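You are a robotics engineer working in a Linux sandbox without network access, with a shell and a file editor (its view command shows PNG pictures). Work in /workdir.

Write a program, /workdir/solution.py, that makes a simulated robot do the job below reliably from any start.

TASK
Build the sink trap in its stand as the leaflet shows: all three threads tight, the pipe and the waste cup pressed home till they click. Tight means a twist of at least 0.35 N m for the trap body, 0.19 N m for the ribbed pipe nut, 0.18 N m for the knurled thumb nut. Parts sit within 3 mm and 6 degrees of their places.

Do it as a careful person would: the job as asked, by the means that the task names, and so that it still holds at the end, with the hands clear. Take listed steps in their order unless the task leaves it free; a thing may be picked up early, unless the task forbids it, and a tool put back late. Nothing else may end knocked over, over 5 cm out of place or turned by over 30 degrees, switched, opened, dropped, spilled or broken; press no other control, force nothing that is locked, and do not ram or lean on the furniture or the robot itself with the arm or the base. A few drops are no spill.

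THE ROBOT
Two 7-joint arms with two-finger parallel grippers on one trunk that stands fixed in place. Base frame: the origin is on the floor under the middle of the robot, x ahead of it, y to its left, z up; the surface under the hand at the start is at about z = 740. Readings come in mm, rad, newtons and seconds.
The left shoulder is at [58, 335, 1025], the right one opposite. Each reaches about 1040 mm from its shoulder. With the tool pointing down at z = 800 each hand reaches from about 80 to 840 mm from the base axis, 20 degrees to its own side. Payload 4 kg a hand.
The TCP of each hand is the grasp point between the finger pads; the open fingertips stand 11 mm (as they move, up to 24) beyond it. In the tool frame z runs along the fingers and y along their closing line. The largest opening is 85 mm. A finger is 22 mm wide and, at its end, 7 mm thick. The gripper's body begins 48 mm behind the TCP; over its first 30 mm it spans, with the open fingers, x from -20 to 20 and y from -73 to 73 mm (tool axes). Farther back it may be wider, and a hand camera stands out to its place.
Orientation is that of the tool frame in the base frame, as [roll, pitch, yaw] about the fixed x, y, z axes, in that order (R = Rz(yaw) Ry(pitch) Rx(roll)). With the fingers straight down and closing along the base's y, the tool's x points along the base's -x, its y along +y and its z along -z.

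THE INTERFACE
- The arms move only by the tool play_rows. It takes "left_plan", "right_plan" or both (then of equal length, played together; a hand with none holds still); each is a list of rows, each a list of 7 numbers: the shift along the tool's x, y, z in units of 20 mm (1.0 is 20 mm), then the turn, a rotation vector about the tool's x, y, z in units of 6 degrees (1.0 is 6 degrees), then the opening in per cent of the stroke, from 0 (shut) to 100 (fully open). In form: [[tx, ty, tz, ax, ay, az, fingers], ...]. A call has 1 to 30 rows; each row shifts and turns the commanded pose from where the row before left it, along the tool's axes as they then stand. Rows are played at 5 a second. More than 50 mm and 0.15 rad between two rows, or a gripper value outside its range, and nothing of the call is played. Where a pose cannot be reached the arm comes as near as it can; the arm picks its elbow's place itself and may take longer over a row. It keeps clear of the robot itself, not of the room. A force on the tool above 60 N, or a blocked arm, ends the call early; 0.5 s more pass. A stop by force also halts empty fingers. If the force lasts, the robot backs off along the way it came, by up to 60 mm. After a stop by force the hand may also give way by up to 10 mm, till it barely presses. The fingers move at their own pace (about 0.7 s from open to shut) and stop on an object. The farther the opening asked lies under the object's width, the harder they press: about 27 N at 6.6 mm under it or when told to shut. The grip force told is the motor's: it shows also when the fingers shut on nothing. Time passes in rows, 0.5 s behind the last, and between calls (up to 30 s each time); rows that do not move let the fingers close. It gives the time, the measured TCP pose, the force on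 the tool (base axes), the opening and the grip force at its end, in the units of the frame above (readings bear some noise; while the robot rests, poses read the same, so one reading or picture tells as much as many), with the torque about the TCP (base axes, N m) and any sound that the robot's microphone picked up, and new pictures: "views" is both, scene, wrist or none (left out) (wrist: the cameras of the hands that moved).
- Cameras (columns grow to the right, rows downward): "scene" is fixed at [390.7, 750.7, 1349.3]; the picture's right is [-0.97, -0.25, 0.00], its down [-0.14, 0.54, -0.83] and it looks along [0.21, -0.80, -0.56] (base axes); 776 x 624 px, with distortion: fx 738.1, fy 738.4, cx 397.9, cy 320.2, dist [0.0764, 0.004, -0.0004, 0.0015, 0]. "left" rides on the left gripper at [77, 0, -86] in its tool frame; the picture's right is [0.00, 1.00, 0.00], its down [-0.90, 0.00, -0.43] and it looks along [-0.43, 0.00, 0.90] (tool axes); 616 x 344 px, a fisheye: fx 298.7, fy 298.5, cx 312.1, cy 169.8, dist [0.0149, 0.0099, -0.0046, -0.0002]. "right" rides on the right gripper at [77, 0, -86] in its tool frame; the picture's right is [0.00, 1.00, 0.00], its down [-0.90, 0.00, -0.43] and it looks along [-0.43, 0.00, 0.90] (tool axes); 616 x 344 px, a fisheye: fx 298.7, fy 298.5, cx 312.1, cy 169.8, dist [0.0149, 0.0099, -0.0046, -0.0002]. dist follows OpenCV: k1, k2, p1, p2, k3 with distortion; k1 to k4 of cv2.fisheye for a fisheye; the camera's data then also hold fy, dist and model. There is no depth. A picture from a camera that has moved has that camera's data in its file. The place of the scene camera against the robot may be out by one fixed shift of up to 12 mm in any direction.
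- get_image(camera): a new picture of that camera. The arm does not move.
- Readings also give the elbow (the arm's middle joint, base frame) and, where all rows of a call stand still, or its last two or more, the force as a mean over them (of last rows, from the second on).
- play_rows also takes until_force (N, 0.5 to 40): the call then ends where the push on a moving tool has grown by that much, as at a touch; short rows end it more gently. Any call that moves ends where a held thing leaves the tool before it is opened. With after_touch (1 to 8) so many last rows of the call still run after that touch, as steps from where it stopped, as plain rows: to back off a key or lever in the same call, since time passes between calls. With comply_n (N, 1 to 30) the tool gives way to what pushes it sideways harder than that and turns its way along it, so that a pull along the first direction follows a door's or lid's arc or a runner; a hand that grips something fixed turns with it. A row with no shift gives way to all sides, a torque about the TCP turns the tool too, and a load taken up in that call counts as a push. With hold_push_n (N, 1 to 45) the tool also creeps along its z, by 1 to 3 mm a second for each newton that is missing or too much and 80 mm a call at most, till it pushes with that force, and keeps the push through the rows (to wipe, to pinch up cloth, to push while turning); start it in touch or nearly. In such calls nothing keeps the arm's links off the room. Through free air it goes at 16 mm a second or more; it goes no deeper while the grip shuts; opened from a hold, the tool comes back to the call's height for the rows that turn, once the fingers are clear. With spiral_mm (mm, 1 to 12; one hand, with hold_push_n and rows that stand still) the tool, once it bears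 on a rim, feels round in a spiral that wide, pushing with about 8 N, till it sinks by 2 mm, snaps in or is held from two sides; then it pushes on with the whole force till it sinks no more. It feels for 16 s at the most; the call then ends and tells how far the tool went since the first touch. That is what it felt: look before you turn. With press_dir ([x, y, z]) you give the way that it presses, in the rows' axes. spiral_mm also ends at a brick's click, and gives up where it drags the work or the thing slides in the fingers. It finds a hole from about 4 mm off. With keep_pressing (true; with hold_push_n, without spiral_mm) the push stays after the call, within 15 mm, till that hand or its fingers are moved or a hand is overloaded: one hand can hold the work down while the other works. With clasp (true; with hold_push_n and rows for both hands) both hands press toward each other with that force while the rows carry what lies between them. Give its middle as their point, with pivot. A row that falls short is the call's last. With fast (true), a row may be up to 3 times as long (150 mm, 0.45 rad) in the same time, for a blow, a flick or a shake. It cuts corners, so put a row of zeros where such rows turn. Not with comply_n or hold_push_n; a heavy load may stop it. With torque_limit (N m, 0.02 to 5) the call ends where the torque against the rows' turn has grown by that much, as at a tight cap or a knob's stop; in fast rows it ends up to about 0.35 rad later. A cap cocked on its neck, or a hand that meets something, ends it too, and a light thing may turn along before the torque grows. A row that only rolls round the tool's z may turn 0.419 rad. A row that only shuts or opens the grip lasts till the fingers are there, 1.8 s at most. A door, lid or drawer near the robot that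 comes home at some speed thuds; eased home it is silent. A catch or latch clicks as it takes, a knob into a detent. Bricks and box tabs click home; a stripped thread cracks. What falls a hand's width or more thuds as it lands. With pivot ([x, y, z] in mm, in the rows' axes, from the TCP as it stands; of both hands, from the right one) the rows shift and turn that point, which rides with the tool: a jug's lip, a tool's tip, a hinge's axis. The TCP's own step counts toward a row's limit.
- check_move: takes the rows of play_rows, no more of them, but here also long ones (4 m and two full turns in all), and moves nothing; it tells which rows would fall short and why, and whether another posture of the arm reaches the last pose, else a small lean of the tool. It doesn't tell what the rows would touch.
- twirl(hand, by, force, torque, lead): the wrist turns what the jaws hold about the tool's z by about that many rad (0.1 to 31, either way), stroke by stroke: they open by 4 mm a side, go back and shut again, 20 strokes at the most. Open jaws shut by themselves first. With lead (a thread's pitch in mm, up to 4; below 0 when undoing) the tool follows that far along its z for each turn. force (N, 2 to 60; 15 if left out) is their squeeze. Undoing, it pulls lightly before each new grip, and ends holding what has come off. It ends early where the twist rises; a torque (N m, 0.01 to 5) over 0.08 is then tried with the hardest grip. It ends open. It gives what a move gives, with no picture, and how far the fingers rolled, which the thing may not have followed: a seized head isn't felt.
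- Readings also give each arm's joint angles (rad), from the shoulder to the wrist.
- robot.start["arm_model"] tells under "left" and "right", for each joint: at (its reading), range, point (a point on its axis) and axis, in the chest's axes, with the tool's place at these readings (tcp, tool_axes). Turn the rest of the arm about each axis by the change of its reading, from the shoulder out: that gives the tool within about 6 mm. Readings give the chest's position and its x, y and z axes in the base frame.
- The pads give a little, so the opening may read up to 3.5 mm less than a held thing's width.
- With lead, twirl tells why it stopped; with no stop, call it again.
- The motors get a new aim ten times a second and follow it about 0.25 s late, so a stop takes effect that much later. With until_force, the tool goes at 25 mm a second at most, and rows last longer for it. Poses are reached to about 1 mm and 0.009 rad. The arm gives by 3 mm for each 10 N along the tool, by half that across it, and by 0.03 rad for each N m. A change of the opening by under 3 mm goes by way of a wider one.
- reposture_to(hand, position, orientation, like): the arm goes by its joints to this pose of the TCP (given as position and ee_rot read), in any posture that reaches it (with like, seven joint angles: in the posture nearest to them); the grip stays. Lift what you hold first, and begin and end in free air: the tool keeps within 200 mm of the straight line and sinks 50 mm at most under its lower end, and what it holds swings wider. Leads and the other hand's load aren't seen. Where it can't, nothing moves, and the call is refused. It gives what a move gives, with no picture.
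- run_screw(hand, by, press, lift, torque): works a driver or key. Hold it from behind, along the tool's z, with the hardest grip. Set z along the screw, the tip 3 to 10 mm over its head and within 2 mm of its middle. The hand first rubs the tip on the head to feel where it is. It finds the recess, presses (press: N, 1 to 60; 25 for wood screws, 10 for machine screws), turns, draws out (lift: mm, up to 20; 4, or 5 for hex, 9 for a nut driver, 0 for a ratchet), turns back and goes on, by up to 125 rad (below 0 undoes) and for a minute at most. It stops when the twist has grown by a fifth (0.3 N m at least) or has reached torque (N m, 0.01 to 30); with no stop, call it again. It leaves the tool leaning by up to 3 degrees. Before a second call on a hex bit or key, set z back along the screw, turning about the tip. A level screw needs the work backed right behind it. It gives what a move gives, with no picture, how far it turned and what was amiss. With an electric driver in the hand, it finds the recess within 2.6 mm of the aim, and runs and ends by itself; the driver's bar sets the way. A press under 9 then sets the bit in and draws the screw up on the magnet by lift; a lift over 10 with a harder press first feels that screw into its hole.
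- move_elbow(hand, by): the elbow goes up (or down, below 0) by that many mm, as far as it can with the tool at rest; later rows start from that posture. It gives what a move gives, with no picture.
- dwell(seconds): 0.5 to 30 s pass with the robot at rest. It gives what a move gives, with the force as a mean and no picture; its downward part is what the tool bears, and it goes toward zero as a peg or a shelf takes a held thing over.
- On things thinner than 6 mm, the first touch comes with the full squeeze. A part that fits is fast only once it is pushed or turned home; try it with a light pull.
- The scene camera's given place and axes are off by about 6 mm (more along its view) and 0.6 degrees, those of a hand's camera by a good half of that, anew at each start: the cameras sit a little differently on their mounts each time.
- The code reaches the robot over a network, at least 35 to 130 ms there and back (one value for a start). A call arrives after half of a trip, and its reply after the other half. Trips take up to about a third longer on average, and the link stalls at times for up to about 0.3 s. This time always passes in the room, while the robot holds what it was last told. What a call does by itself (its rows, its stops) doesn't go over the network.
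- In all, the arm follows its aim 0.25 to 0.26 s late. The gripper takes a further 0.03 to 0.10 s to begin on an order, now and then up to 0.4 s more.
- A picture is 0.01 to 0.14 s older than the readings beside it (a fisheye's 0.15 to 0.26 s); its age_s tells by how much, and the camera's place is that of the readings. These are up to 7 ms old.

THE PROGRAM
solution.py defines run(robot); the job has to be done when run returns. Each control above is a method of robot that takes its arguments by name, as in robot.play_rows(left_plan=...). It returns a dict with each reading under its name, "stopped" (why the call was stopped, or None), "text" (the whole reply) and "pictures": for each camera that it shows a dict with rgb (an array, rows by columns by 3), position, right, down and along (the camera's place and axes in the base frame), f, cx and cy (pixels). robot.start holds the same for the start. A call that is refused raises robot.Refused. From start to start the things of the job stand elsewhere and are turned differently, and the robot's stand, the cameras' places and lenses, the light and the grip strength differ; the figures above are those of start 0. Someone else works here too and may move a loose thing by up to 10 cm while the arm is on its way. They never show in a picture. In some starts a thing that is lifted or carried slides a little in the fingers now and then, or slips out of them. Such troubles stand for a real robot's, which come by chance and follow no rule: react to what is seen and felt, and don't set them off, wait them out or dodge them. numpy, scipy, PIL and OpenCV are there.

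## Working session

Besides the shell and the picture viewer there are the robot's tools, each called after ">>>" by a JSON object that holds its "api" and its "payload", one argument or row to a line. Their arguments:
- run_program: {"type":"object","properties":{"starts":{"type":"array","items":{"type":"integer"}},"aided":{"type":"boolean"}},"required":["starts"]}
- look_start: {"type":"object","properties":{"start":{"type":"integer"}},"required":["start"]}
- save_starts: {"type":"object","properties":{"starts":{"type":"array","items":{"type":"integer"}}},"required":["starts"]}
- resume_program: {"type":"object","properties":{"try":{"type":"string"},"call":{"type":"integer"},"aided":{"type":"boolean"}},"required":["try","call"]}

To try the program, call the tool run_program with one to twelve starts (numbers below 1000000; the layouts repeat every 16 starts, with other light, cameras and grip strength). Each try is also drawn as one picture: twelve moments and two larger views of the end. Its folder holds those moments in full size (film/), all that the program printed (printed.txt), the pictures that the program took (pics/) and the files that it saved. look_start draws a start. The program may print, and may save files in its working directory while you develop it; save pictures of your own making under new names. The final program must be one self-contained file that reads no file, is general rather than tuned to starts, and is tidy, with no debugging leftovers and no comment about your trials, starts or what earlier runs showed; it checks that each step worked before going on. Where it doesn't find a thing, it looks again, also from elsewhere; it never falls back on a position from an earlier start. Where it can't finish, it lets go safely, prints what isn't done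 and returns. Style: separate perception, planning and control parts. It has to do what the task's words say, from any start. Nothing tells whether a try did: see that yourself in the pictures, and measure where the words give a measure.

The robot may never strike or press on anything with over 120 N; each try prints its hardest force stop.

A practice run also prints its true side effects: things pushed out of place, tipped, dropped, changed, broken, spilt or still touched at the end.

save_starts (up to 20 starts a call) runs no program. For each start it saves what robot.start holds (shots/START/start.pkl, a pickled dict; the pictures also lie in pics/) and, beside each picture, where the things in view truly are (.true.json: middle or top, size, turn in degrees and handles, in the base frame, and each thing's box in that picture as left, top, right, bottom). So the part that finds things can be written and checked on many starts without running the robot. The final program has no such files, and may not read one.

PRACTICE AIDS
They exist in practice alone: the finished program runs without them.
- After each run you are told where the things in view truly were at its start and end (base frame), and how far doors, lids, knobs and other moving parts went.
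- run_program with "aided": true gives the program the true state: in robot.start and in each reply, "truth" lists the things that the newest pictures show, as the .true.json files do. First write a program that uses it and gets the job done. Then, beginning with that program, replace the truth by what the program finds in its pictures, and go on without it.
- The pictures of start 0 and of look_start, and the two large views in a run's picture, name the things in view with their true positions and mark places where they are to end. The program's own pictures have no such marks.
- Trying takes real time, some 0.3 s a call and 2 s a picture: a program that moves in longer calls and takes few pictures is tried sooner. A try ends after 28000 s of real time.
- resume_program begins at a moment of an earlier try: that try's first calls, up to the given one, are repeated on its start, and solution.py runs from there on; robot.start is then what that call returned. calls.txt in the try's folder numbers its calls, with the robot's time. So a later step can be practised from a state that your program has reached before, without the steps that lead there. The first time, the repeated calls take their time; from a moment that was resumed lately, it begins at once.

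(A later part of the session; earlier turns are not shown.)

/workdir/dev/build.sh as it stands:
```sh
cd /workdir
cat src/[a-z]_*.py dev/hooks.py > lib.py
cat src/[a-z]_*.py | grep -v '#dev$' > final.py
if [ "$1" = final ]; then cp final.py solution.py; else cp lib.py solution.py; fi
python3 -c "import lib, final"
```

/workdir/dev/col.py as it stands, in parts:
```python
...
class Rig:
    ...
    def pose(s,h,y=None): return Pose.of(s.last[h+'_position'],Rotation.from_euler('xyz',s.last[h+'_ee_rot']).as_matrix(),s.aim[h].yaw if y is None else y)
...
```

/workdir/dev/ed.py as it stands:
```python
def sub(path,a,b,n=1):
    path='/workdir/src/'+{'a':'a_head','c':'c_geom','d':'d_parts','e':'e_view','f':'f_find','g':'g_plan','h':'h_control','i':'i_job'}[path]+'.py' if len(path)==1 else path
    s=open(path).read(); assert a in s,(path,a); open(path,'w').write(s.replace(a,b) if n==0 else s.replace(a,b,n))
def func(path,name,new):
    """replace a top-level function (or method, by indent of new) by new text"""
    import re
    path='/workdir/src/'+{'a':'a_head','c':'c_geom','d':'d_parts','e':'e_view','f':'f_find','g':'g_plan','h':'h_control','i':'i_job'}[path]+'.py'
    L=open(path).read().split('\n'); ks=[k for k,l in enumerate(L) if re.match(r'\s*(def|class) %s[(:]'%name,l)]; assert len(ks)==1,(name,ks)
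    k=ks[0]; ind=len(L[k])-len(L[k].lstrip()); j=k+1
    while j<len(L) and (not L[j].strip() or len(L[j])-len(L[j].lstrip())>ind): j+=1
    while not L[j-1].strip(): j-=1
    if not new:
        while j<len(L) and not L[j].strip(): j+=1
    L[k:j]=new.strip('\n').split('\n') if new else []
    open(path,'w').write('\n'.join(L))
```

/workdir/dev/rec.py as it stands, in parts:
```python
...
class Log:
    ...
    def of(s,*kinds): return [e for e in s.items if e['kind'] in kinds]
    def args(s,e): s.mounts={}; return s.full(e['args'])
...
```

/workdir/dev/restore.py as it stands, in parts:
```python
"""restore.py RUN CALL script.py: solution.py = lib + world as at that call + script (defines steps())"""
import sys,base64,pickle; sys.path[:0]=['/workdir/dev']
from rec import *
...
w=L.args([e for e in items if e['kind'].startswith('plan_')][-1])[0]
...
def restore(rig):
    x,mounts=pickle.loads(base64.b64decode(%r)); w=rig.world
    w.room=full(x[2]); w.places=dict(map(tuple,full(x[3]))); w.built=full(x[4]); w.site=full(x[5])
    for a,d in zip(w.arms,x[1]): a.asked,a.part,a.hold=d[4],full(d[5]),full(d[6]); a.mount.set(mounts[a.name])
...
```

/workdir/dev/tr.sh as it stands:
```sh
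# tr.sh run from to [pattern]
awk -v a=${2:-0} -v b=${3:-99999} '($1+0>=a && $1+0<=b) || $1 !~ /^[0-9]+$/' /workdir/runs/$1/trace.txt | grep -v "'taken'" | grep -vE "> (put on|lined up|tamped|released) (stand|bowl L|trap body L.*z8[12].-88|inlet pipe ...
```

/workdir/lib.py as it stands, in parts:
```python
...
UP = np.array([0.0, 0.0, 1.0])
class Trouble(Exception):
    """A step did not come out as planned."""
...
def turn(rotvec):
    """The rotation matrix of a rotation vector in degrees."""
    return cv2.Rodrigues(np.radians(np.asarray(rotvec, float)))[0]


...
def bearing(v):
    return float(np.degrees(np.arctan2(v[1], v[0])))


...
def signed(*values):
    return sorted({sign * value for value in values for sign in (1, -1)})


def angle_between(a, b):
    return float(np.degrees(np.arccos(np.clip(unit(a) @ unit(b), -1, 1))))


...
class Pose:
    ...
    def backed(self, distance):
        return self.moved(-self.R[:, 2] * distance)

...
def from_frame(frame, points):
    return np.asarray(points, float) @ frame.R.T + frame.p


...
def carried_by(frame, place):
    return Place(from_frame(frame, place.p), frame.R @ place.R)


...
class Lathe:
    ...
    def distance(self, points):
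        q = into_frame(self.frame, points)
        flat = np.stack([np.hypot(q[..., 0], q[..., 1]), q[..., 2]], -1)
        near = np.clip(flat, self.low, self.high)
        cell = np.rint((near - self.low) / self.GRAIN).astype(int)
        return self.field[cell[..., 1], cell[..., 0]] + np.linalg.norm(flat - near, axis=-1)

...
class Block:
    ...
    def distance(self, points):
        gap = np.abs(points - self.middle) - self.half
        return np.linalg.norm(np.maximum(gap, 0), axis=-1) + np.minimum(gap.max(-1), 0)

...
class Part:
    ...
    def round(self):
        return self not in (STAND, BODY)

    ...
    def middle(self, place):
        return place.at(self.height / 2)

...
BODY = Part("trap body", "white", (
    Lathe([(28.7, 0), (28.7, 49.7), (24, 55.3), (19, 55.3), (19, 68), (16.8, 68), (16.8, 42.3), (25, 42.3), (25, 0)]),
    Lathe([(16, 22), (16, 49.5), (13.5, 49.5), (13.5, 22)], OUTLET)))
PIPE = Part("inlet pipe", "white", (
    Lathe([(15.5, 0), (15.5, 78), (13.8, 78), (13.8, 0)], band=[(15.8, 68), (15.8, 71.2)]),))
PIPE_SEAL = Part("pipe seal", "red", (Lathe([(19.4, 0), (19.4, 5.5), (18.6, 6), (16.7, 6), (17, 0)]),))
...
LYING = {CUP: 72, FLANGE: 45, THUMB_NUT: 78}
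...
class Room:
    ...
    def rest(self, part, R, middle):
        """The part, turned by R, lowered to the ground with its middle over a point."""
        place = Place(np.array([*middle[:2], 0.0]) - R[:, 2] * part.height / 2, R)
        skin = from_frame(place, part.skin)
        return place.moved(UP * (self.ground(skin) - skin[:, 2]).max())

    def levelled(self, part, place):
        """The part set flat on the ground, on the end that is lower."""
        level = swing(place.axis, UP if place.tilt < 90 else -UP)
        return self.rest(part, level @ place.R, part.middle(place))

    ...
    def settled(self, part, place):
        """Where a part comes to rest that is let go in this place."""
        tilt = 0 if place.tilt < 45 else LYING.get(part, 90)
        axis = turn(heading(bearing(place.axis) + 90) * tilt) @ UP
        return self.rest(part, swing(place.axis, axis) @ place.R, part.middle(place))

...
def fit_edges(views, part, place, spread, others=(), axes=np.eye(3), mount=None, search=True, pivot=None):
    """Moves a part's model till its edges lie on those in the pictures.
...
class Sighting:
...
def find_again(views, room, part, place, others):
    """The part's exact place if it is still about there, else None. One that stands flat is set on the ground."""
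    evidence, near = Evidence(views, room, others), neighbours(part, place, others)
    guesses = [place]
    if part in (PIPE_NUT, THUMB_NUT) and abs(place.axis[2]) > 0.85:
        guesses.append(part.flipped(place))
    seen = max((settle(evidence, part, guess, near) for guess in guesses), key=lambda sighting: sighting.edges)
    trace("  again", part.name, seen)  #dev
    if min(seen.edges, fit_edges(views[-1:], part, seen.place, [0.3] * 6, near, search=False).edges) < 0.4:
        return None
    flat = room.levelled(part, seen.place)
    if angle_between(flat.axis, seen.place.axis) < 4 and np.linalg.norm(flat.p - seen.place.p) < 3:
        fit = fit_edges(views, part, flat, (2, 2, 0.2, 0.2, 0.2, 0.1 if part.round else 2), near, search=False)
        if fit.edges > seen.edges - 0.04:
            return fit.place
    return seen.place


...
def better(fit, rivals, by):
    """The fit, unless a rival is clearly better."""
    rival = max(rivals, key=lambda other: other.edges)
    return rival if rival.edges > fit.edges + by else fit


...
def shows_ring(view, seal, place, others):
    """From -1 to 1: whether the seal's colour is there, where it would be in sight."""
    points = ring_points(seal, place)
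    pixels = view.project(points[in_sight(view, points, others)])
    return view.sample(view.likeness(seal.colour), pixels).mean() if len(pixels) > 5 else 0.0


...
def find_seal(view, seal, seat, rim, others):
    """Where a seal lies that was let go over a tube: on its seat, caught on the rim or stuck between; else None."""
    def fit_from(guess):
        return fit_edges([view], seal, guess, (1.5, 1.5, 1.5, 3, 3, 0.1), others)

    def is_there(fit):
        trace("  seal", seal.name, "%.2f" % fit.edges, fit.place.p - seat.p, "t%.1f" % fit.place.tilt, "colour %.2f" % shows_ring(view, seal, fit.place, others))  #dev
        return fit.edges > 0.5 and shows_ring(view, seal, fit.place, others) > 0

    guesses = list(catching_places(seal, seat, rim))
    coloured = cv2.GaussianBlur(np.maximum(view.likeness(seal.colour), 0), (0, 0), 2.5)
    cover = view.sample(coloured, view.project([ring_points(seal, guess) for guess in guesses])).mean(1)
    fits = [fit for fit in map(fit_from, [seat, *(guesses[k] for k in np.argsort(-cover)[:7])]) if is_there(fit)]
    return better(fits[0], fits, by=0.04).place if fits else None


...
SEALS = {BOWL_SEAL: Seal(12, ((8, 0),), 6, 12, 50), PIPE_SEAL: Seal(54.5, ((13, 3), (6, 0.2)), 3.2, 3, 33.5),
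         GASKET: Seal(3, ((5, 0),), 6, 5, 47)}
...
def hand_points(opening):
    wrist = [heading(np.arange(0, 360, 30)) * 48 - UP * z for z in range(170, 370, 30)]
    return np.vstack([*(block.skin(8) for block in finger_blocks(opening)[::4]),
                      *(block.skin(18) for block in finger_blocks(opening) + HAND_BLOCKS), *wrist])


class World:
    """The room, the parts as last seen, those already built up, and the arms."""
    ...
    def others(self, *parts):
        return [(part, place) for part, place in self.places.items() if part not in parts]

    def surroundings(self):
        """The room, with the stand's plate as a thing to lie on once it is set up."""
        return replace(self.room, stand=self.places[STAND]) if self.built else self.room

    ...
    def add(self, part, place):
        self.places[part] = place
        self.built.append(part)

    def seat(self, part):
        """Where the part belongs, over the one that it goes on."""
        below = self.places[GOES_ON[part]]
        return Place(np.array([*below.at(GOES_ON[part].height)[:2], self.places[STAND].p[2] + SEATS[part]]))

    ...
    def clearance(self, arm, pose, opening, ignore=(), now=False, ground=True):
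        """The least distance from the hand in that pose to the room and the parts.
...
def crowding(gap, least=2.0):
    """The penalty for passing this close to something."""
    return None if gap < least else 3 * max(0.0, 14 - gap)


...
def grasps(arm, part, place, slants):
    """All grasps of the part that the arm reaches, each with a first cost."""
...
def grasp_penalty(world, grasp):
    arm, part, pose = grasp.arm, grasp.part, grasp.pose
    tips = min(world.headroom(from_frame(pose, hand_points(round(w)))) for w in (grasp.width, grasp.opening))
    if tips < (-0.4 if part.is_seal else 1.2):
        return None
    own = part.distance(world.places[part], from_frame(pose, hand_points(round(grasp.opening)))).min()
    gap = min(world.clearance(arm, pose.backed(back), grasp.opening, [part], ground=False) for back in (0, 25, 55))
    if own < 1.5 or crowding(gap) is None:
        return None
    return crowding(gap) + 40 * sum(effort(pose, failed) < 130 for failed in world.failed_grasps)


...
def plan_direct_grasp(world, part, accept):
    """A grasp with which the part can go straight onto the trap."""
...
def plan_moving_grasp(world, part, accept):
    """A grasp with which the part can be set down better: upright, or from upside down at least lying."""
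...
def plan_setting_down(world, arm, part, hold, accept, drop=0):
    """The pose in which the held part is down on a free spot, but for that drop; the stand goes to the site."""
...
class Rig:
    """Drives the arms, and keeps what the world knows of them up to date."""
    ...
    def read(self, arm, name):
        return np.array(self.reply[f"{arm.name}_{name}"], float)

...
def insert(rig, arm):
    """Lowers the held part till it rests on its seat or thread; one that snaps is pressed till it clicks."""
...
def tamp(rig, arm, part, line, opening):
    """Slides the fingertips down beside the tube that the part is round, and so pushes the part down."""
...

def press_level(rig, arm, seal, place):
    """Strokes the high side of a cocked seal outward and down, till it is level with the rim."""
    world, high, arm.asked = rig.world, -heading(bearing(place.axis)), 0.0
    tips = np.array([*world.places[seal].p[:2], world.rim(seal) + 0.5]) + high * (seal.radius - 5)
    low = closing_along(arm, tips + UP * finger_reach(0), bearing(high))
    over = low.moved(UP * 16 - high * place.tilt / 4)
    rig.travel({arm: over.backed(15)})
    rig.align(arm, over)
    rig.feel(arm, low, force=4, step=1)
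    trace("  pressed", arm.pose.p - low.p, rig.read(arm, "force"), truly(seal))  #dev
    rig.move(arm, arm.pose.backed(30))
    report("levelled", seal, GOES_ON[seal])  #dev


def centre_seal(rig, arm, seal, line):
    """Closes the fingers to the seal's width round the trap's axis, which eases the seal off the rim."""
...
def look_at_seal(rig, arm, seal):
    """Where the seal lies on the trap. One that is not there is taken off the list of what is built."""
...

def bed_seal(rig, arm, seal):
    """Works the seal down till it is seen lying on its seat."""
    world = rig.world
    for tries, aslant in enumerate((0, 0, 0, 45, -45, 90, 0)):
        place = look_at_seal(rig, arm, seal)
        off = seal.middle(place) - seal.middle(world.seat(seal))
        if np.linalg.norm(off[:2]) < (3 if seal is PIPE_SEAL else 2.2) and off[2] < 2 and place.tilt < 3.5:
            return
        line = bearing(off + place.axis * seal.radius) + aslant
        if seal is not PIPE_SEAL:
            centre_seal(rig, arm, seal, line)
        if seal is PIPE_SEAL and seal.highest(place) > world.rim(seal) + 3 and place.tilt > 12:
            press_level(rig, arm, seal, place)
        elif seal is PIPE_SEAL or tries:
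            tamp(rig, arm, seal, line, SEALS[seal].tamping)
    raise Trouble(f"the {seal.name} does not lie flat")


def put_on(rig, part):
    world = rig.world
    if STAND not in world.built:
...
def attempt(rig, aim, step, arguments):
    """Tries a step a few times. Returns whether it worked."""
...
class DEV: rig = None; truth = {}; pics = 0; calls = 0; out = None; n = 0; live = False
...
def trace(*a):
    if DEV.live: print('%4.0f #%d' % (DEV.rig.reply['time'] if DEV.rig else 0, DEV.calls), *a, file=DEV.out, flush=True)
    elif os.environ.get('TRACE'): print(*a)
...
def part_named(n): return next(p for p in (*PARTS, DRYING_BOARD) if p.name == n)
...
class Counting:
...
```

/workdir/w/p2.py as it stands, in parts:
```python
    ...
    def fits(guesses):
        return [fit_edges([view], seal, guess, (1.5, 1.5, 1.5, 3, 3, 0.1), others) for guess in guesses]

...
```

>>> {"api": "resume_program", "payload": {
  "try": "037_start77",
  "call": 314,
  "aided": true
}}

```text
start 77: the program ran to its end; ended at 667 s after 63 calls; force stops 0; side effects: none; picture: runs/044_start77/film.png
truly, at the start (base frame, mm): trap stand middle [527.0, 66.0, 769.0], turned 1.0 degrees; trap bowl middle [355.0, 122.0, 771.0], turned 161.0 degrees; bowl seal middle [655.0, 170.0, 756.0], turned -90.0 degrees; pipe seal middle [695.0, -140.0, 757.0], turned -90.0 degrees; sink gasket middle [600.0, -260.0, 756.0], turned -90.0 degrees; steel waste flange middle [701.0, -261.0, 754.0], turned -85.0 degrees; trap body middle [544.0, 224.0, 781.0], turned 86.0 degrees; inlet pipe middle [614.0, 351.0, 786.0], turned -24.0 degrees; ribbed pipe nut middle [605.0, -111.0, 756.0], turned 156.0 degrees; waste cup middle [424.0, -75.0, 764.0], turned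 34.0 degrees; knurled thumb nut middle [392.0, -197.0, 755.0], turned -59.0 degrees; green drying board middle [605.0, 10.0, 747.0], turned -90.0 degrees
truly, at the end (base frame, mm): trap stand middle [544.0, 14.0, 769.0], turned -90.0 degrees; trap bowl middle [544.0, 14.0, 798.0], turned 154.0 degrees; bowl seal middle [544.0, 14.0, 819.0], turned -84.0 degrees; pipe seal middle [541.0, 16.0, 940.0], turned -80.0 degrees; sink gasket middle [600.0, -260.0, 756.0], turned -90.0 degrees; steel waste flange middle [701.0, -261.0, 754.0], turned -85.0 degrees; trap body middle [544.0, 24.0, 855.0], turned 90.0 degrees; inlet pipe middle [544.0, 14.0, 904.0], turned -54.0 degrees; ribbed pipe nut middle [605.0, -111.0, 756.0], turned 156.0 degrees; waste cup middle [424.0, -75.0, 764.0], turned 34.0 degrees; knurled thumb nut middle [392.0, -197.0, 755.0], turned -59.0 degrees; green drying board middle [605.0, 10.0, 747.0], turned -90.0 degrees; sink trap leaflet middle [891.0, 13.0, 873.0], turned -88.0 degrees
48. ] t39.8 colour 0.85
 630 #37   seal pipe seal 0.71 [-2.5  2.  50.7] t41.3 colour 0.85
 630 #37   seal pipe seal 0.72 [-2.7  1.9 50.2] t40.3 colour 0.90
 630 #37   seal pipe seal 0.51 [-3.3  1.6 50.1] t42.4 colour 0.91
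 641 #44   pressed [-1.6  1.5  5. ] [0.3 0.4 0.3] T(540 17 z943-950 t0 y-77)
 642 #45   > levelled pipe seal L([545.6  15.8 889. ] t0.0 y0) err [  5.6  -1.2 -50. ] T(540 17 z927-956 t25 y-79)
 642 #45   > levelled inlet pipe L([545.6  15.8 865.5] t0.0 y-30) err [1.6 1.8 0.5] T(544 14 z865-943 t0 y-54)
 644 #47   seal pipe seal 0.45 [-0.8 -1.2  0. ] t0.9 colour -0.72
 644 #47   seal pipe seal 0.50 [-2.6  1.3 49.7] t37.4 colour 0.65
 644 #47   seal pipe seal 0.53 [-3.3  2.3 52. ] t32.2 colour 1.00
 644 #47   seal pipe seal 0.66 [-3.5  2.4 51.7] t29.7 colour 1.00
 644 #47   seal pipe seal 0.81 [-3.8  2.  50. ] t26.0 colour 1.00
 644 #47   seal pipe seal 0.71 [-4.   1.8 49.5] t28.3 colour 1.00
 644 #47   seal pipe seal 0.77 [-3.6  2.2 51.1] t26.9 colour 1.00
 644 #47   seal pipe seal 0.55 [-3.7  1.9 50.3] t31.6 colour 1.00
 652 #52   pressed [-0.6  0.5  4.9] [ 0.  -0.3  1.1] T(540 17 z943-949 t0 y-76)
 653 #53   > levelled pipe seal L([545.6  15.8 889. ] t0.0 y0) err [  4.6  -0.2 -48. ] T(541 16 z920-959 t38 y-81)
 653 #53   > levelled inlet pipe L([545.6  15.8 865.5] t0.0 y-30) err [1.6 1.8 0.5] T(544 14 z865-943 t0 y-54)
 655 #55   seal pipe seal 0.51 [-0.   0.7 -0.1] t0.5 colour -0.62
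 655 #55   seal pipe seal 0.78 [-2.4  1.5 48.9] t38.6 colour 0.94
 655 #55   seal pipe seal 0.78 [-2.6  1.3 47.6] t37.8 colour 0.95
 655 #55   seal pipe seal 0.71 [-2.3  1.5 48.9] t38.9 colour 0.99
 655 #55   seal pipe seal 0.65 [-2.4  1.5 49.4] t40.7 colour 0.97
 655 #55   seal pipe seal 0.59 [-2.   1.9 51. ] t41.3 colour 0.98
 655 #55   seal pipe seal 0.77 [-2.6  1.1 47.1] t36.6 colour 0.97
 655 #55   seal pipe seal 0.75 [-2.3  1.6 49.4] t40.0 colour 0.90
 666 #62   pressed [-1.7  2.2  5. ] [-0.1 -0.5  1.7] T(542 16 z943-950 t1 y-75)
 667 #63   > levelled pipe seal L([545.6  15.8 889. ] t0.0 y0) err [  4.6  -0.2 -48. ] T(541 16 z921-959 t38 y-80)
 667 #63   > levelled inlet pipe L([545.6  15.8 865.5] t0.0 y-30) err [1.6 1.8 0.5] T(544 14 z865-943 t0 y-54)
 667 #63 Traceback (most recent call last):
  File "solution.py", line 2368, in run
    try: bed_seal(rig, arm, seal)
         ~~~~~~~~^^^^^^^^^^^^^^^^
  File "solution.py", line 2047, in bed_seal
    raise Trouble(f"the {seal.name} does not lie flat")
<run_path>.Trouble: the pipe seal does not lie flat
```

```bash
cd /workdir && grep -v "seal pipe seal\|inlet pipe" runs/044_start77/trace.txt | cut -c1-200 | head -30
```

```text
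 594 #9   pressed [-0.7  0.9  5. ] [ 0.4 -0.2  0.9] T(540 17 z943-950 t0 y-77)
 595 #10   > levelled pipe seal L([545.6  15.8 889. ] t0.0 y0) err [  4.6  -0.2 -48. ] T(541 16 z923-957 t32 y-81)
 607 #19   pressed [-1.4  0.9  4.9] [0.  0.5 1.5] T(540 17 z943-949 t0 y-76)
 608 #20   > levelled pipe seal L([545.6  15.8 889. ] t0.0 y0) err [  5.6  -0.2 -48. ] T(540 16 z920-960 t40 y-83)
 617 #26   pressed [-2.  2.  5.] [0.1 1.  1.5] T(539 17 z943-950 t0 y-76)
 618 #27   > levelled pipe seal L([545.6  15.8 889. ] t0.0 y0) err [  5.6  -1.2 -50. ] T(540 17 z927-957 t26 y-81)
 628 #34   pressed [-1.1 -0.4  4.8] [-0.3 -0.4  1.2] T(540 17 z943-949 t0 y-77)
 629 #35   > levelled pipe seal L([545.6  15.8 889. ] t0.0 y0) err [  5.6  -0.2 -48. ] T(540 16 z920-960 t39 y-83)
 641 #44   pressed [-1.6  1.5  5. ] [0.3 0.4 0.3] T(540 17 z943-950 t0 y-77)
 642 #45   > levelled pipe seal L([545.6  15.8 889. ] t0.0 y0) err [  5.6  -1.2 -50. ] T(540 17 z927-956 t25 y-79)
 652 #52   pressed [-0.6  0.5  4.9] [ 0.  -0.3  1.1] T(540 17 z943-949 t0 y-76)
 653 #53   > levelled pipe seal L([545.6  15.8 889. ] t0.0 y0) err [  4.6  -0.2 -48. ] T(541 16 z920-959 t38 y-81)
 666 #62   pressed [-1.7  2.2  5. ] [-0.1 -0.5  1.7] T(542 16 z943-950 t1 y-75)
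 667 #63   > levelled pipe seal L([545.6  15.8 889. ] t0.0 y0) err [  4.6  -0.2 -48. ] T(541 16 z921-959 t38 y-80)
 667 #63 Traceback (most recent call last):
  File "solution.py", line 2368, in run
    try: bed_seal(rig, arm, seal)
         ~~~~~~~~^^^^^^^^^^^^^^^^
  File "solution.py", line 2047, in bed_seal
    raise Trouble(f"the {seal.name} does not lie flat")
<run_path>.Trouble: the pipe seal does not lie flat
```

```bash
cd /workdir && cat > w/u3.py <<'E'
import sys; sys.path.insert(0,"/workdir/dev")
from ed import *
func('i','press_level','')
func('i','bed_seal','''
def bed_seal(rig, arm, seal):
    """Works the seal down till it is seen lying on its seat. One that hangs on the rim has to be laid anew."""
    world = rig.world
    for tries, aslant in enumerate((0, 0, 0, 45, -45, 90, 0)):
        place = look_at_seal(rig, arm, seal)
        off = seal.middle(place) - seal.middle(world.seat(seal))
        if np.linalg.norm(off[:2]) < (3 if seal is PIPE_SEAL else 2.2) and off[2] < 2 and place.tilt < 3.5:
            return
        if place.tilt > 24:
            world.built.remove(seal)
            world.places[seal] = place
            raise Trouble(f"the {seal.name} hangs on the rim")
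        line = bearing(off + place.axis * seal.radius) + aslant
        if seal is not PIPE_SEAL:
            centre_seal(rig, arm, seal, line)
        if seal is PIPE_SEAL or tries:
            tamp(rig, arm, seal, line, SEALS[seal].tamping)
    raise Trouble(f"the {seal.name} does not lie flat")
''')
sub('f','''    def is_there(fit):
        trace("  seal", seal.name, "%.2f" % fit.edges, fit.place.p - seat.p, "t%.1f" % fit.place.tilt, "colour %.2f" % shows_ring(view, seal, fit.place, others))  #dev
''','''    def is_there(fit):
''')
sub('f','''    return better(fits[0], fits, by=0.04).place if fits else None''','''    trace("  seal", seal.name, *["%.2f t%.0f z%.0f |" % (fit.edges, fit.place.tilt, fit.place.p[2] - seat.p[2]) for fit in fits[:1] + sorted(fits[1:], key=lambda f: -f.edges)[:2]])  #dev
    return better(fits[0], fits, by=0.04).place if fits else None''')
# never under the ground
sub('f','''    flat = room.levelled(part, seen.place)
    if angle_between(flat.axis, seen.place.axis) < 4 and np.linalg.norm(flat.p - seen.place.p) < 3:
        fit = fit_edges(views, part, flat, (2, 2, 0.2, 0.2, 0.2, 0.1 if part.round else 2), near, search=False)
        if fit.edges > seen.edges - 0.04:
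            return fit.place
    return seen.place
''','''    flat = room.levelled(part, seen.place)
    if angle_between(flat.axis, seen.place.axis) < 4 and np.linalg.norm(flat.p - seen.place.p) < 3:
        fit = fit_edges(views, part, flat, (2, 2, 0.2, 0.2, 0.2, 0.1 if part.round else 2), near, search=False)
        if fit.edges > seen.edges - 0.04 or part.is_seal:
            return fit.place
    return seen.place
''')
E
python3 w/u3.py; sh dev/build.sh; cat > dev/x_bed.py <<'E'
def run(robot):
    DEV.live = True; DEV.out = open('trace.txt', 'w')
    rig = Rig(Counting(robot), World()); restore(rig); w = rig.world; arm = w.right; seal = PIPE_SEAL
    arm.part = None; arm.asked = 19; w.add(seal, w.seat(seal))
    try: attempt(rig, 'seal', put_on, (seal,))
    except Exception: trace(traceback.format_exc())
    print(open('trace.txt').read()[-3500:])
E
python3 dev/restore.py 037_start77 314 dev/x_bed.py; sh dev/tr.sh 037_start71 0 9999 | tail -30
```

```text
[('left', None), ('right', 'pipe seal')] ['stand', 'bowl', 'bowl seal', 'trap body', 'inlet pipe']
 419 #218 gripped inlet pipe 31.4 38.8 [-0. 0.7 -0.2] [-1.2 0.3 -0.4]
 420 #219 > lifted inlet pipe L([504.3 257.6 780.3] t1.0 y0) err [-1.3 -0.1 -1.7] T(505 258 z782-860 t1 y-21)
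 423 #221 in hand inlet pipe [-0.2 0.6 -0.6] [-0. -0.2 0.] edges 0.58 -> 0.58
 423 #221 upright trap body [-0. 0.3 -0.1] yaw 0.1 edges 0.71/248
 423 #221 > tower trap body L([424.4 -119.1 814.] t0.0 y-90) err [-0.7 -0.6 0.] T(425 -119 z814-882 t0 y-91)
 430 #227 > lined up inlet pipe L([424.3 -119.6 889.2] t0.2 y-30) err [-0.7 0.6 -0.8] T(425 -120 z890-969 t1 y-51)
 434 #228 ! ['heard: snap']
 434 #228 first touch [0.5 -0.4 -1.] [0.8 0.2 0.4] ['heard: snap']
 436 #229 inserted inlet pipe gap -1.0 [-0.1 0.2 -0.2] ['heard: snap']
 438 #231 == put on the pipe seal
 438 #231 grasp pipe seal ('right', P([745.1 -206.5 779.6] y-180 l[-2. 1.]), 0, 12.8)
 448 #236 again pipe seal L([743.6 -189.9 752.2] t1.4 y-0) a746 s0.93 e0.82
 448 #236 > close pipe seal L([743.6 -189.9 752.2] t1.4 y-0) err [-1.3 0.1 -1.8] T(745 -190 z754-760 t0 y-90)
 448 #236 grasp pipe seal None
 455 #237 grasp pipe seal None
 455 #237 PRINT While trying to put on the pipe seal: the pipe seal cannot be gripped where it lies.
 466 #242 == put on the pipe seal
 466 #242 grasp pipe seal None
 466 #242 grasp pipe seal None
 466 #242 PRINT While trying to put on the pipe seal: the pipe seal cannot be gripped where it lies.
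 479 #247 == put on the pipe seal
 479 #247 grasp pipe seal None
 479 #247 grasp pipe seal None
 479 #247 PRINT While trying to put on the pipe seal: the pipe seal cannot be gripped where it lies.
 492 #252 == put on the pipe seal
 492 #252 grasp pipe seal None
 492 #252 grasp pipe seal None
 492 #252 PRINT While trying to put on the pipe seal: the pipe seal cannot be gripped where it lies.
 504 #257 == take the hands clear
 504 #257 PRINT Not done: put on the pipe seal; put on the pipe nut; tighten the pipe nut; put on the waste cup; put on the sink gasket; put on the waste flange; put on the thumb nut; tighte
```

>>> {"api": "resume_program", "payload": {
  "try": "037_start77",
  "call": 314,
  "aided": true
}}

```text
start 77: the program ran to its end; ended at 645 s after 23 calls; force stops 0; side effects: none; picture: runs/045_start77/film.png
truly, at the start (base frame, mm): trap stand middle [527.0, 66.0, 769.0], turned 1.0 degrees; trap bowl middle [355.0, 122.0, 771.0], turned 161.0 degrees; bowl seal middle [655.0, 170.0, 756.0], turned -90.0 degrees; pipe seal middle [695.0, -140.0, 757.0], turned -90.0 degrees; sink gasket middle [600.0, -260.0, 756.0], turned -90.0 degrees; steel waste flange middle [701.0, -261.0, 754.0], turned -85.0 degrees; trap body middle [544.0, 224.0, 781.0], turned 86.0 degrees; inlet pipe middle [614.0, 351.0, 786.0], turned -24.0 degrees; ribbed pipe nut middle [605.0, -111.0, 756.0], turned 156.0 degrees; waste cup middle [424.0, -75.0, 764.0], turned 34.0 degrees; knurled thumb nut middle [392.0, -197.0, 755.0], turned -59.0 degrees; green drying board middle [605.0, 10.0, 747.0], turned -90.0 degrees
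truly, at the end (base frame, mm): trap stand middle [544.0, 14.0, 769.0], turned -90.0 degrees; trap bowl middle [544.0, 14.0, 798.0], turned 154.0 degrees; bowl seal middle [544.0, 14.0, 819.0], turned -84.0 degrees; pipe seal middle [541.0, 16.0, 940.0], turned -83.0 degrees; sink gasket middle [600.0, -260.0, 756.0], turned -90.0 degrees; steel waste flange middle [701.0, -261.0, 754.0], turned -85.0 degrees; trap body middle [544.0, 24.0, 855.0], turned 90.0 degrees; inlet pipe middle [544.0, 14.0, 904.0], turned -54.0 degrees; ribbed pipe nut middle [605.0, -111.0, 756.0], turned 156.0 degrees; waste cup middle [424.0, -75.0, 764.0], turned 34.0 degrees; knurled thumb nut middle [392.0, -197.0, 755.0], turned -59.0 degrees
While trying to seal: the pipe seal hangs on the rim.
While trying to seal: the pipe seal cannot be gripped where it lies.
While trying to seal: the pipe seal cannot be gripped where it lies.
While trying to seal: the pipe seal cannot be gripped where it lies.
 580 #0 == seal
 582 #2   seal pipe seal 0.74 t38 z49 | 0.77 t38 z48 | 0.75 t37 z47 |
 592 #8 == seal
 592 #8 grasp pipe seal None
 592 #8 grasp pipe seal None
 608 #13 == seal
 608 #13 grasp pipe seal None
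 608 #13 grasp pipe seal None
 626 #18 == seal
 626 #18 grasp pipe seal None
 626 #18 grasp pipe seal None
```

```bash
cd /workdir && cat > w/u4.py <<'E'
import sys; sys.path.insert(0,"/workdir/dev")
from rec import *
L=Log('045_start77'); e=L.of('plan_direct_grasp')[0]; w,part,_=L.args(e); pl=w.places[part]; print(pl,bearing(pl.axis),w.places[PIPE])
rows=[]
for arm in w.arms:
  for cost,g in grasps(arm,part,pl,signed(0,3,6,9,13,18,24,30)):
    own=part.distance(pl,from_frame(g.pose,hand_points(round(g.opening)))).min()
    gap=min(w.clearance(arm,g.pose.backed(b),g.opening,[part],ground=False) for b in (0,25,55))
    rows.append((round(gap,1),round(own,1),arm.name,g.pose,g.slant,round(cost)))
rows.sort(key=lambda r:-min(r[0],r[1]+1))
for r in rows[:25]: print(r)
E
python3 w/u4.py
```

```text
L([543.4  17.2 938. ] t38.3 y7) 148.51169660445495 L([545.6  15.8 865.5] t0.0 y-30)
(np.float64(2.0), np.float64(2.0), 'left', P([539.9  16.  967.1] y244 l[ 37. -11.]), 9, 40)
(np.float64(2.0), np.float64(2.0), 'right', P([539.9  16.  967.1] y-116 l[ 37. -11.]), 9, 33)
(np.float64(1.8), np.float64(1.8), 'left', P([544.1  23.1 966.7] y236 l[ 25. -32.]), 13, 41)
(np.float64(1.8), np.float64(2.0), 'left', P([540.   17.2 967.7] y242 l[ 36. -14.]), 6, 42)
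(np.float64(1.8), np.float64(1.8), 'left', P([539.5  16.2 967.6] y244 l[ 37. -11.]), 9, 42)
(np.float64(1.8), np.float64(1.8), 'left', P([539.3  14.7 966.9] y245 l[39. -8.]), 13, 41)
(np.float64(1.8), np.float64(1.8), 'left', P([538.9  14.8 967.4] y245 l[39. -8.]), 13, 43)
(np.float64(1.8), np.float64(1.8), 'left', P([538.2  13.  967. ] y247 l[41. -3.]), 18, 43)
(np.float64(1.8), np.float64(1.8), 'right', P([544.1  23.1 966.7] y-124 l[ 25. -32.]), 13, 27)
(np.float64(1.8), np.float64(2.0), 'right', P([540.   17.2 967.7] y-118 l[ 36. -14.]), 6, 34)
(np.float64(1.8), np.float64(1.8), 'right', P([539.5  16.2 967.6] y-116 l[ 37. -11.]), 9, 35)
(np.float64(1.8), np.float64(1.8), 'right', P([539.3  14.7 966.9] y-115 l[39. -8.]), 13, 34)
(np.float64(1.8), np.float64(1.8), 'right', P([538.9  14.8 967.4] y-115 l[39. -8.]), 13, 37)
(np.float64(1.8), np.float64(1.8), 'right', P([538.2  13.  967. ] y-113 l[41. -3.]), 18, 39)
(np.float64(1.7), np.float64(2.0), 'left', P([540.4  17.1 967.1] y242 l[ 36. -14.]), 6, 40)
(np.float64(1.7), np.float64(2.0), 'right', P([540.4  17.1 967.1] y-118 l[ 36. -14.]), 6, 32)
(np.float64(1.5), np.float64(1.8), 'left', P([545.3  24.5 966.2] y234 l[ 22. -36.]), 18, 41)
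(np.float64(1.5), np.float64(1.8), 'left', P([545.1  24.9 966.7] y234 l[ 22. -36.]), 18, 43)
(np.float64(1.5), np.float64(2.0), 'left', P([543.2  21.9 966.9] y237 l[ 28. -28.]), 9, 40)
(np.float64(1.5), np.float64(2.0), 'left', P([542.6  21.  967.1] y238 l[ 29. -26.]), 6, 40)
(np.float64(1.5), np.float64(2.0), 'left', P([542.   20.  967.1] y239 l[ 31. -23.]), 3, 40)
(np.float64(1.5), np.float64(2.2), 'left', P([541.4  19.  967.2] y240 l[ 33. -20.]), 0, 40)
(np.float64(1.5), np.float64(2.0), 'left', P([540.9  18.1 967.2] y241 l[ 34. -17.]), 3, 40)
(np.float64(1.5), np.float64(2.0), 'left', P([540.5  18.3 967.7] y241 l[ 34. -17.]), 3, 42)
(np.float64(1.5), np.float64(1.8), 'left', P([538.7  12.9 966.5] y247 l[41. -3.]), 18, 41)
```

```bash
cd /workdir && cat > w/u5.py <<'E'
import sys; sys.path.insert(0,"/workdir/dev")
from ed import *
sub('g','''    if own < 1.5 or crowding(gap) is None:
        return None
    return crowding(gap) + 40''','''    crowded = crowding(gap, least=1 if part.is_seal else 2)
    if own < 1.5 or crowded is None:
        return None
    return crowded + 40''')
E
python3 w/u5.py; sh dev/build.sh; python3 dev/restore.py 037_start77 314 dev/x_bed.py
cat > w/u6.py <<'E'
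import sys; sys.path.insert(0,"/workdir/dev")
from rec import *
import copy,time
L=Log('037_start74'); rnd=np.random.default_rng(1)
yes=lambda a,p: True
es={}
for e in L.of('plan_direct_grasp'): es.setdefault(L.args(e)[1].name,e)
for name in sys.argv[1:]:
  part=part_named(name)
  for tilt in (180,LYING.get(part,90)):
    res=[]; t0=time.time()
    for k in range(6):
        w=L.args(es[name])[0]
        for a in w.arms: a.pose=a.home
        while True:
            spot=np.array([rnd.uniform(350,720),rnd.uniform(-330,330),0]); R=turn(UP*rnd.uniform(0,360))@turn([0,tilt,0])@turn(UP*(rnd.choice([75,180,285]) if part is BODY else 0))
            pl=w.surroundings().rest(part,R,spot)
            if min(o.distance(p,from_frame(pl,part.skin)).min() for o,p in w.others(part))>15: break
        w.places[part]=pl; seq=''
        for it in range(4):
            if plan_direct_grasp(w,part,yes): seq+='D'; break
            g=plan_moving_grasp(w,part,yes)
            if not g: seq+='X'; break
            pose=plan_setting_down(w,g.arm,part,g.hold,yes); land=carried_by(pose,g.hold); w.places[part]=w.room.settled(part,land); seq+='%d>%d '%(g.slant,land.tilt)
        res.append('(%d,%d) %s'%(*spot[:2],seq))
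    print(name,tilt,' | '.join(res),'%.0fs'%(time.time()-t0),flush=True)
E
export OMP_NUM_THREADS=1; (python3 w/u6.py bowl "trap body" "inlet pipe" "thumb nut" > w/o1 2>&1 &) ; (python3 w/u6.py "waste flange" "pipe nut" "waste cup" > w/o2 2>&1 &)
```

```text
[('left', None), ('right', 'pipe seal')] ['stand', 'bowl', 'bowl seal', 'trap body', 'inlet pipe']
```

>>> {"api": "resume_program", "payload": {
  "try": "037_start77",
  "call": 314,
  "aided": true
}}

```text
start 77: the program ran to its end; ended at 792 s after 124 calls; force stops 0; side effects: none; picture: runs/046_start77/film.png
truly, at the start (base frame, mm): trap stand middle [527.0, 66.0, 769.0], turned 1.0 degrees; trap bowl middle [355.0, 122.0, 771.0], turned 161.0 degrees; bowl seal middle [655.0, 170.0, 756.0], turned -90.0 degrees; pipe seal middle [695.0, -140.0, 757.0], turned -90.0 degrees; sink gasket middle [600.0, -260.0, 756.0], turned -90.0 degrees; steel waste flange middle [701.0, -261.0, 754.0], turned -85.0 degrees; trap body middle [544.0, 224.0, 781.0], turned 86.0 degrees; inlet pipe middle [614.0, 351.0, 786.0], turned -24.0 degrees; ribbed pipe nut middle [605.0, -111.0, 756.0], turned 156.0 degrees; waste cup middle [424.0, -75.0, 764.0], turned 34.0 degrees; knurled thumb nut middle [392.0, -197.0, 755.0], turned -59.0 degrees; green drying board middle [605.0, 10.0, 747.0], turned -90.0 degrees
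truly, at the end (base frame, mm): trap stand middle [544.0, 14.0, 769.0], turned -90.0 degrees; trap bowl middle [544.0, 14.0, 798.0], turned 151.0 degrees; bowl seal middle [544.0, 14.0, 819.0], turned -86.0 degrees; pipe seal middle [544.0, 14.0, 892.0], turned -101.0 degrees; sink gasket middle [600.0, -260.0, 756.0], turned -90.0 degrees; steel waste flange middle [701.0, -261.0, 754.0], turned -85.0 degrees; trap body middle [544.0, 24.0, 855.0], turned 88.0 degrees; inlet pipe middle [544.0, 14.0, 904.0], turned -57.0 degrees; ribbed pipe nut middle [605.0, -111.0, 756.0], turned 156.0 degrees; waste cup middle [424.0, -75.0, 764.0], turned 34.0 degrees; knurled thumb nut middle [392.0, -197.0, 755.0], turned -59.0 degrees; green drying board middle [605.0, 10.0, 747.0], turned -90.0 degrees; sink trap leaflet middle [891.0, 13.0, 873.0], turned -88.0 degrees
9 t37 y-83)
 716 #73 grasp pipe seal ('right', P([542.1  19.1 965.1] y-119 l[ 30. -21.]), 0, 12.8)
 730 #77   again pipe seal L([543.   16.6 935.5] t37.1 y7) a235 s0.71 e0.82
 730 #77   > close pipe seal L([543.   16.6 935.5] t37.1 y7) err [ 0.4  1.5 -1.1] T(541 16 z920-959 t37 y-83)
 743 #86   gripped pipe seal 7.1 36.5 [ 0.3  0.1 -0.2] [0.2 0.4 1.6]
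 744 #87   > lifted pipe seal L([541.9  17.1 969.7] t37.0 y7) err [ 1.4  0.  -1.9] T(539 18 z956-993 t35 y-85)
 748 #89   in hand pipe seal [ 0.1 -1.2 -1.1] [ 1.7 -5.6 -0.1] edges 0.81 -> 0.82
 748 #89   upright inlet pipe [-0.9 -0.7 -0.1] yaw -0.0 edges 0.57/134
 748 #89   > tower inlet pipe L([544.7  15.1 865.5] t0.0 y-30) err [0.7 1.1 0.5] T(544 14 z865-943 t0 y-57)
 754 #95   > lined up pipe seal L([544.3  15.1 950. ] t0.1 y-30) err [ 0.2  2.1 -2. ] T(544 13 z950-959 t3 y-109)
 754 #95   > lined up inlet pipe L([544.7  15.1 865.5] t0.0 y-30) err [0.7 1.1 0.5] T(544 14 z865-943 t0 y-57)
 756 #97   in hand pipe seal [ 0.1  0.  -0.3] [ 2.   0.9 -0.1] edges 0.76 -> 0.77
 756 #97   upright inlet pipe [0.3 0.2 0. ] yaw 0.0 edges 0.56/63
 756 #97   > tower inlet pipe L([545.   15.3 865.5] t0.0 y-30) err [1.  1.3 0.5] T(544 14 z865-943 t0 y-57)
 760 #101   low [ 0.2  0.1 -0.1] [-0.5 -1.4 -0.3] L([ -0.7 -17.3  23.4] t162.0 y61) T(543 17 z948-967 t14 y-110) T(544 14 z865-943 t0 y-57)
 766 #106   low [ 0.   0.7 -0.9] [-0.8  0.1  0.1] L([ -0.7 -17.3  23.4] t162.0 y61) T(543 17 z939-958 t14 y-110) T(544 14 z865-943 t0 y-57)
 771 #111   low [ 0.1  0.3 -0.7] [-0.1  0.9 -0.3] L([ -0.7 -17.3  23.4] t162.0 y61) T(545 15 z944-956 t7 y-109) T(544 14 z865-943 t0 y-57)
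 775 #115   > released pipe seal L([545.   15.3 889. ] t0.0 y0) err [  1.    1.3 -46. ] T(544 14 z929-948 t15 y-100)
 775 #115   > released inlet pipe L([545.   15.3 865.5] t0.0 y-30) err [1.  1.3 0.5] T(544 14 z865-943 t0 y-57)
 777 #117   seal pipe seal 0.75 t14 z48 | 0.77 t13 z48 | 0.76 t7 z49 |
 789 #121   tamp pipe seal -0.029062212770895712 [-0.4 -0.1  4.2] 34.0
 790 #122   > tamped pipe seal L([545.   15.3 889. ] t0.0 y0) err [1.  1.3 0. ] T(544 14 z889-895 t0 y-101)
 790 #122   > tamped inlet pipe L([545.   15.3 865.5] t0.0 y-30) err [1.  1.3 0.5] T(544 14 z865-943 t0 y-57)
 791 #124   seal pipe seal 0.83 t1 z0 | 0.82 t9 z3 | 0.81 t8 z3 |
 791 #124   > put on pipe seal L([545.   15.3 889. ] t0.0 y0) err [1.  1.3 0. ] T(544 14 z889-895 t0 y-101)
 791 #124   > put on inlet pipe L([545.   15.3 865.5] t0.0 y-30) err [1.  1.3 0.5] T(544 14 z865-943 t0 y-57)
```

```bash
cd /workdir && cat w/o1 w/o2
```

```text
bowl 180 (539,297) 135>90 38>0 D | (472,190) 135>90 38>0 D | (517,-241) 135>90 90>90 90>90 90>90  | (425,-156) 142>90 38>0 D | (540,-253) 135>90 90>90 90>90 90>90  | (364,18) 142>102 90>90 38>0 D 21s
bowl 90 (373,93) 45>0 D | (569,-158) 38>0 D | (420,-276) 52>0 D | (451,-325) 90>90 90>90 90>90 90>90  | (616,221) 38>0 D | (359,114) 52>0 D 10s
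trap body 180 (655,254) 142>90 38>0 D | (467,126) 142>90 38>0 D | (496,-326) 142>90 90>90 90>90 90>90  | (389,87) 142>90 38>0 D | (583,204) 142>90 38>0 D | (445,-281) 142>90 90>90 90>90 90>90  27s
trap body 90 (567,224) 38>0 D | (563,311) 45>0 D | (642,171) 52>0 D | (459,229) 52>0 D | (581,127) 52>0 D | (496,291) 38>0 D 16s
inlet pipe 180 (715,170) 142>102 38>0 D | (536,-318) 142>101 90>90 90>90 90>90  | (709,-141) 142>102 90>90 90>90 90>90  | (356,-129) 142>102 52>0 D | (446,230) 142>102 38>0 D | (631,-312) 142>102 90>90 90>90 90>90  27s
inlet pipe 90 (706,26) 38>0 D | (419,115) 38>0 D | (408,298) 45>0 D | (538,-234) 52>0 D | (452,-241) 45>0 D | (414,-203) 90>90 38>0 D 6s
Traceback (most recent call last):
  File "/workdir/w/u6.py", line 13, in <module>
    w=L.args(es[name])[0]
             ~~^^^^^^
KeyError: 'thumb nut'
waste flange 180 (539,297) X | (701,-124) X | (360,167) X | (472,190) 135>69 D | (517,-241) X | (425,-156) X 10s
waste flange 45 (705,148) D | (452,-223) D | (540,-253) D | (364,18) D | (373,93) D | (569,-158) D 5s
pipe nut 180 (404,210) 142>90 38>0 D | (420,-276) 142>102 90>89 90>89 90>89  | (668,248) 142>90 38>0 D | (451,-325) 142>90 90>90 90>90 90>90  | (616,221) 142>90 38>0 D | (429,91) 142>90 38>0 D 26s
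pipe nut 90 (681,-51) 38>0 D | (359,114) 45>0 D | (655,254) 45>0 D | (440,177) 38>0 D | (657,-288) 90>90 38>0 D | (410,-82) 38>0 D 16s
waste cup 180 (352,-156) 142>72 45>0 D | (389,87) 142>96 20>0 D | (718,-169) 142>96 52>0 D | (377,-159) 142>96 20>0 D | (567,224) 142>96 20>0 D | (390,-195) 142>96 20>0 D 20s
waste cup 72 (466,-123) 45>0 D | (709,181) 45>0 D | (530,-189) 45>0 D | (537,188) 45>0 D | (707,-64) 45>0 D | (419,-70) 45>0 D 8s
```

```bash
cd /workdir && sh dev/tr.sh 046_start77 0 720
```

```text
 580 #0 == seal
 582 #2 seal pipe seal 0.75 t38 z49 | 0.77 t38 z48 | 0.75 t37 z47 |
 592 #8 == seal
 592 #9 grasp pipe seal ('right', P([538.8 13. 966.5] y-113 l[41. -3.]), 18, 12.8)
 606 #13 again pipe seal L([542.8 16.6 936.2] t36.7 y7) a237 s0.92 e0.79
 606 #13 > close pipe seal L([542.8 16.6 936.2] t36.7 y7) err [0.3 1.7 -1.4] T(541 16 z921-959 t37 y-83)
 606 #15 grasp pipe seal ('right', P([543.4 20.8 965.2] y-121 l[27. -26.]), 6, 12.8)
 620 #19 again pipe seal L([542.8 17.1 936.3] t36.7 y6) a174 s0.53 e0.81
 620 #19 > close pipe seal L([542.8 17.1 936.3] t36.7 y6) err [0.3 2.1 -1.3] T(541 16 z921-959 t37 y-83)
 634 #26 gripped pipe seal 0.0 29.2 [0.4 -0.7 0.3] [0.9 0.4 5.7]
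 647 #34 == seal
 647 #35 grasp pipe seal ('left', P([541.7 19.5 966.1] y239 l[30. -21.]), 3, 12.8)
 658 #39 again pipe seal L([543.6 15.8 936.4] t36.6 y7) a302 s0.78 e0.79
 658 #39 > close pipe seal L([543.6 15.8 936.4] t36.6 y7) err [1.1 0.7 -0.2] T(541 16 z920-959 t37 y-83)
 670 #44 touch, short by 5.1 [-0.9 -0.4 2.2]
 682 #51 == seal
 682 #52 grasp pipe seal ('left', P([544. 20.5 966.] y238 l[26. -28.]), 9, 12.8)
 694 #56 again pipe seal L([543.4 15.4 935.9] t36.8 y7) a258 s0.68 e0.75
 694 #56 > close pipe seal L([543.4 15.4 935.9] t36.8 y7) err [0.9 0.4 -0.7] T(541 16 z920-959 t37 y-83)
 694 #60 grasp pipe seal ('right', P([543. 17.2 965.7] y-97 l[33. -6.]), 13, 12.8)
 716 #65 again pipe seal L([543. 16.4 935.3] t36.7 y7) a196 s0.92 e0.81
 716 #65 > close pipe seal L([543. 16.4 935.3] t36.7 y7) err [0.5 1.4 -1.3] T(541 16 z920-959 t37 y-83)
 716 #73 grasp pipe seal ('right', P([542.1 19.1 965.1] y-119 l[30. -21.]), 0, 12.8)
```

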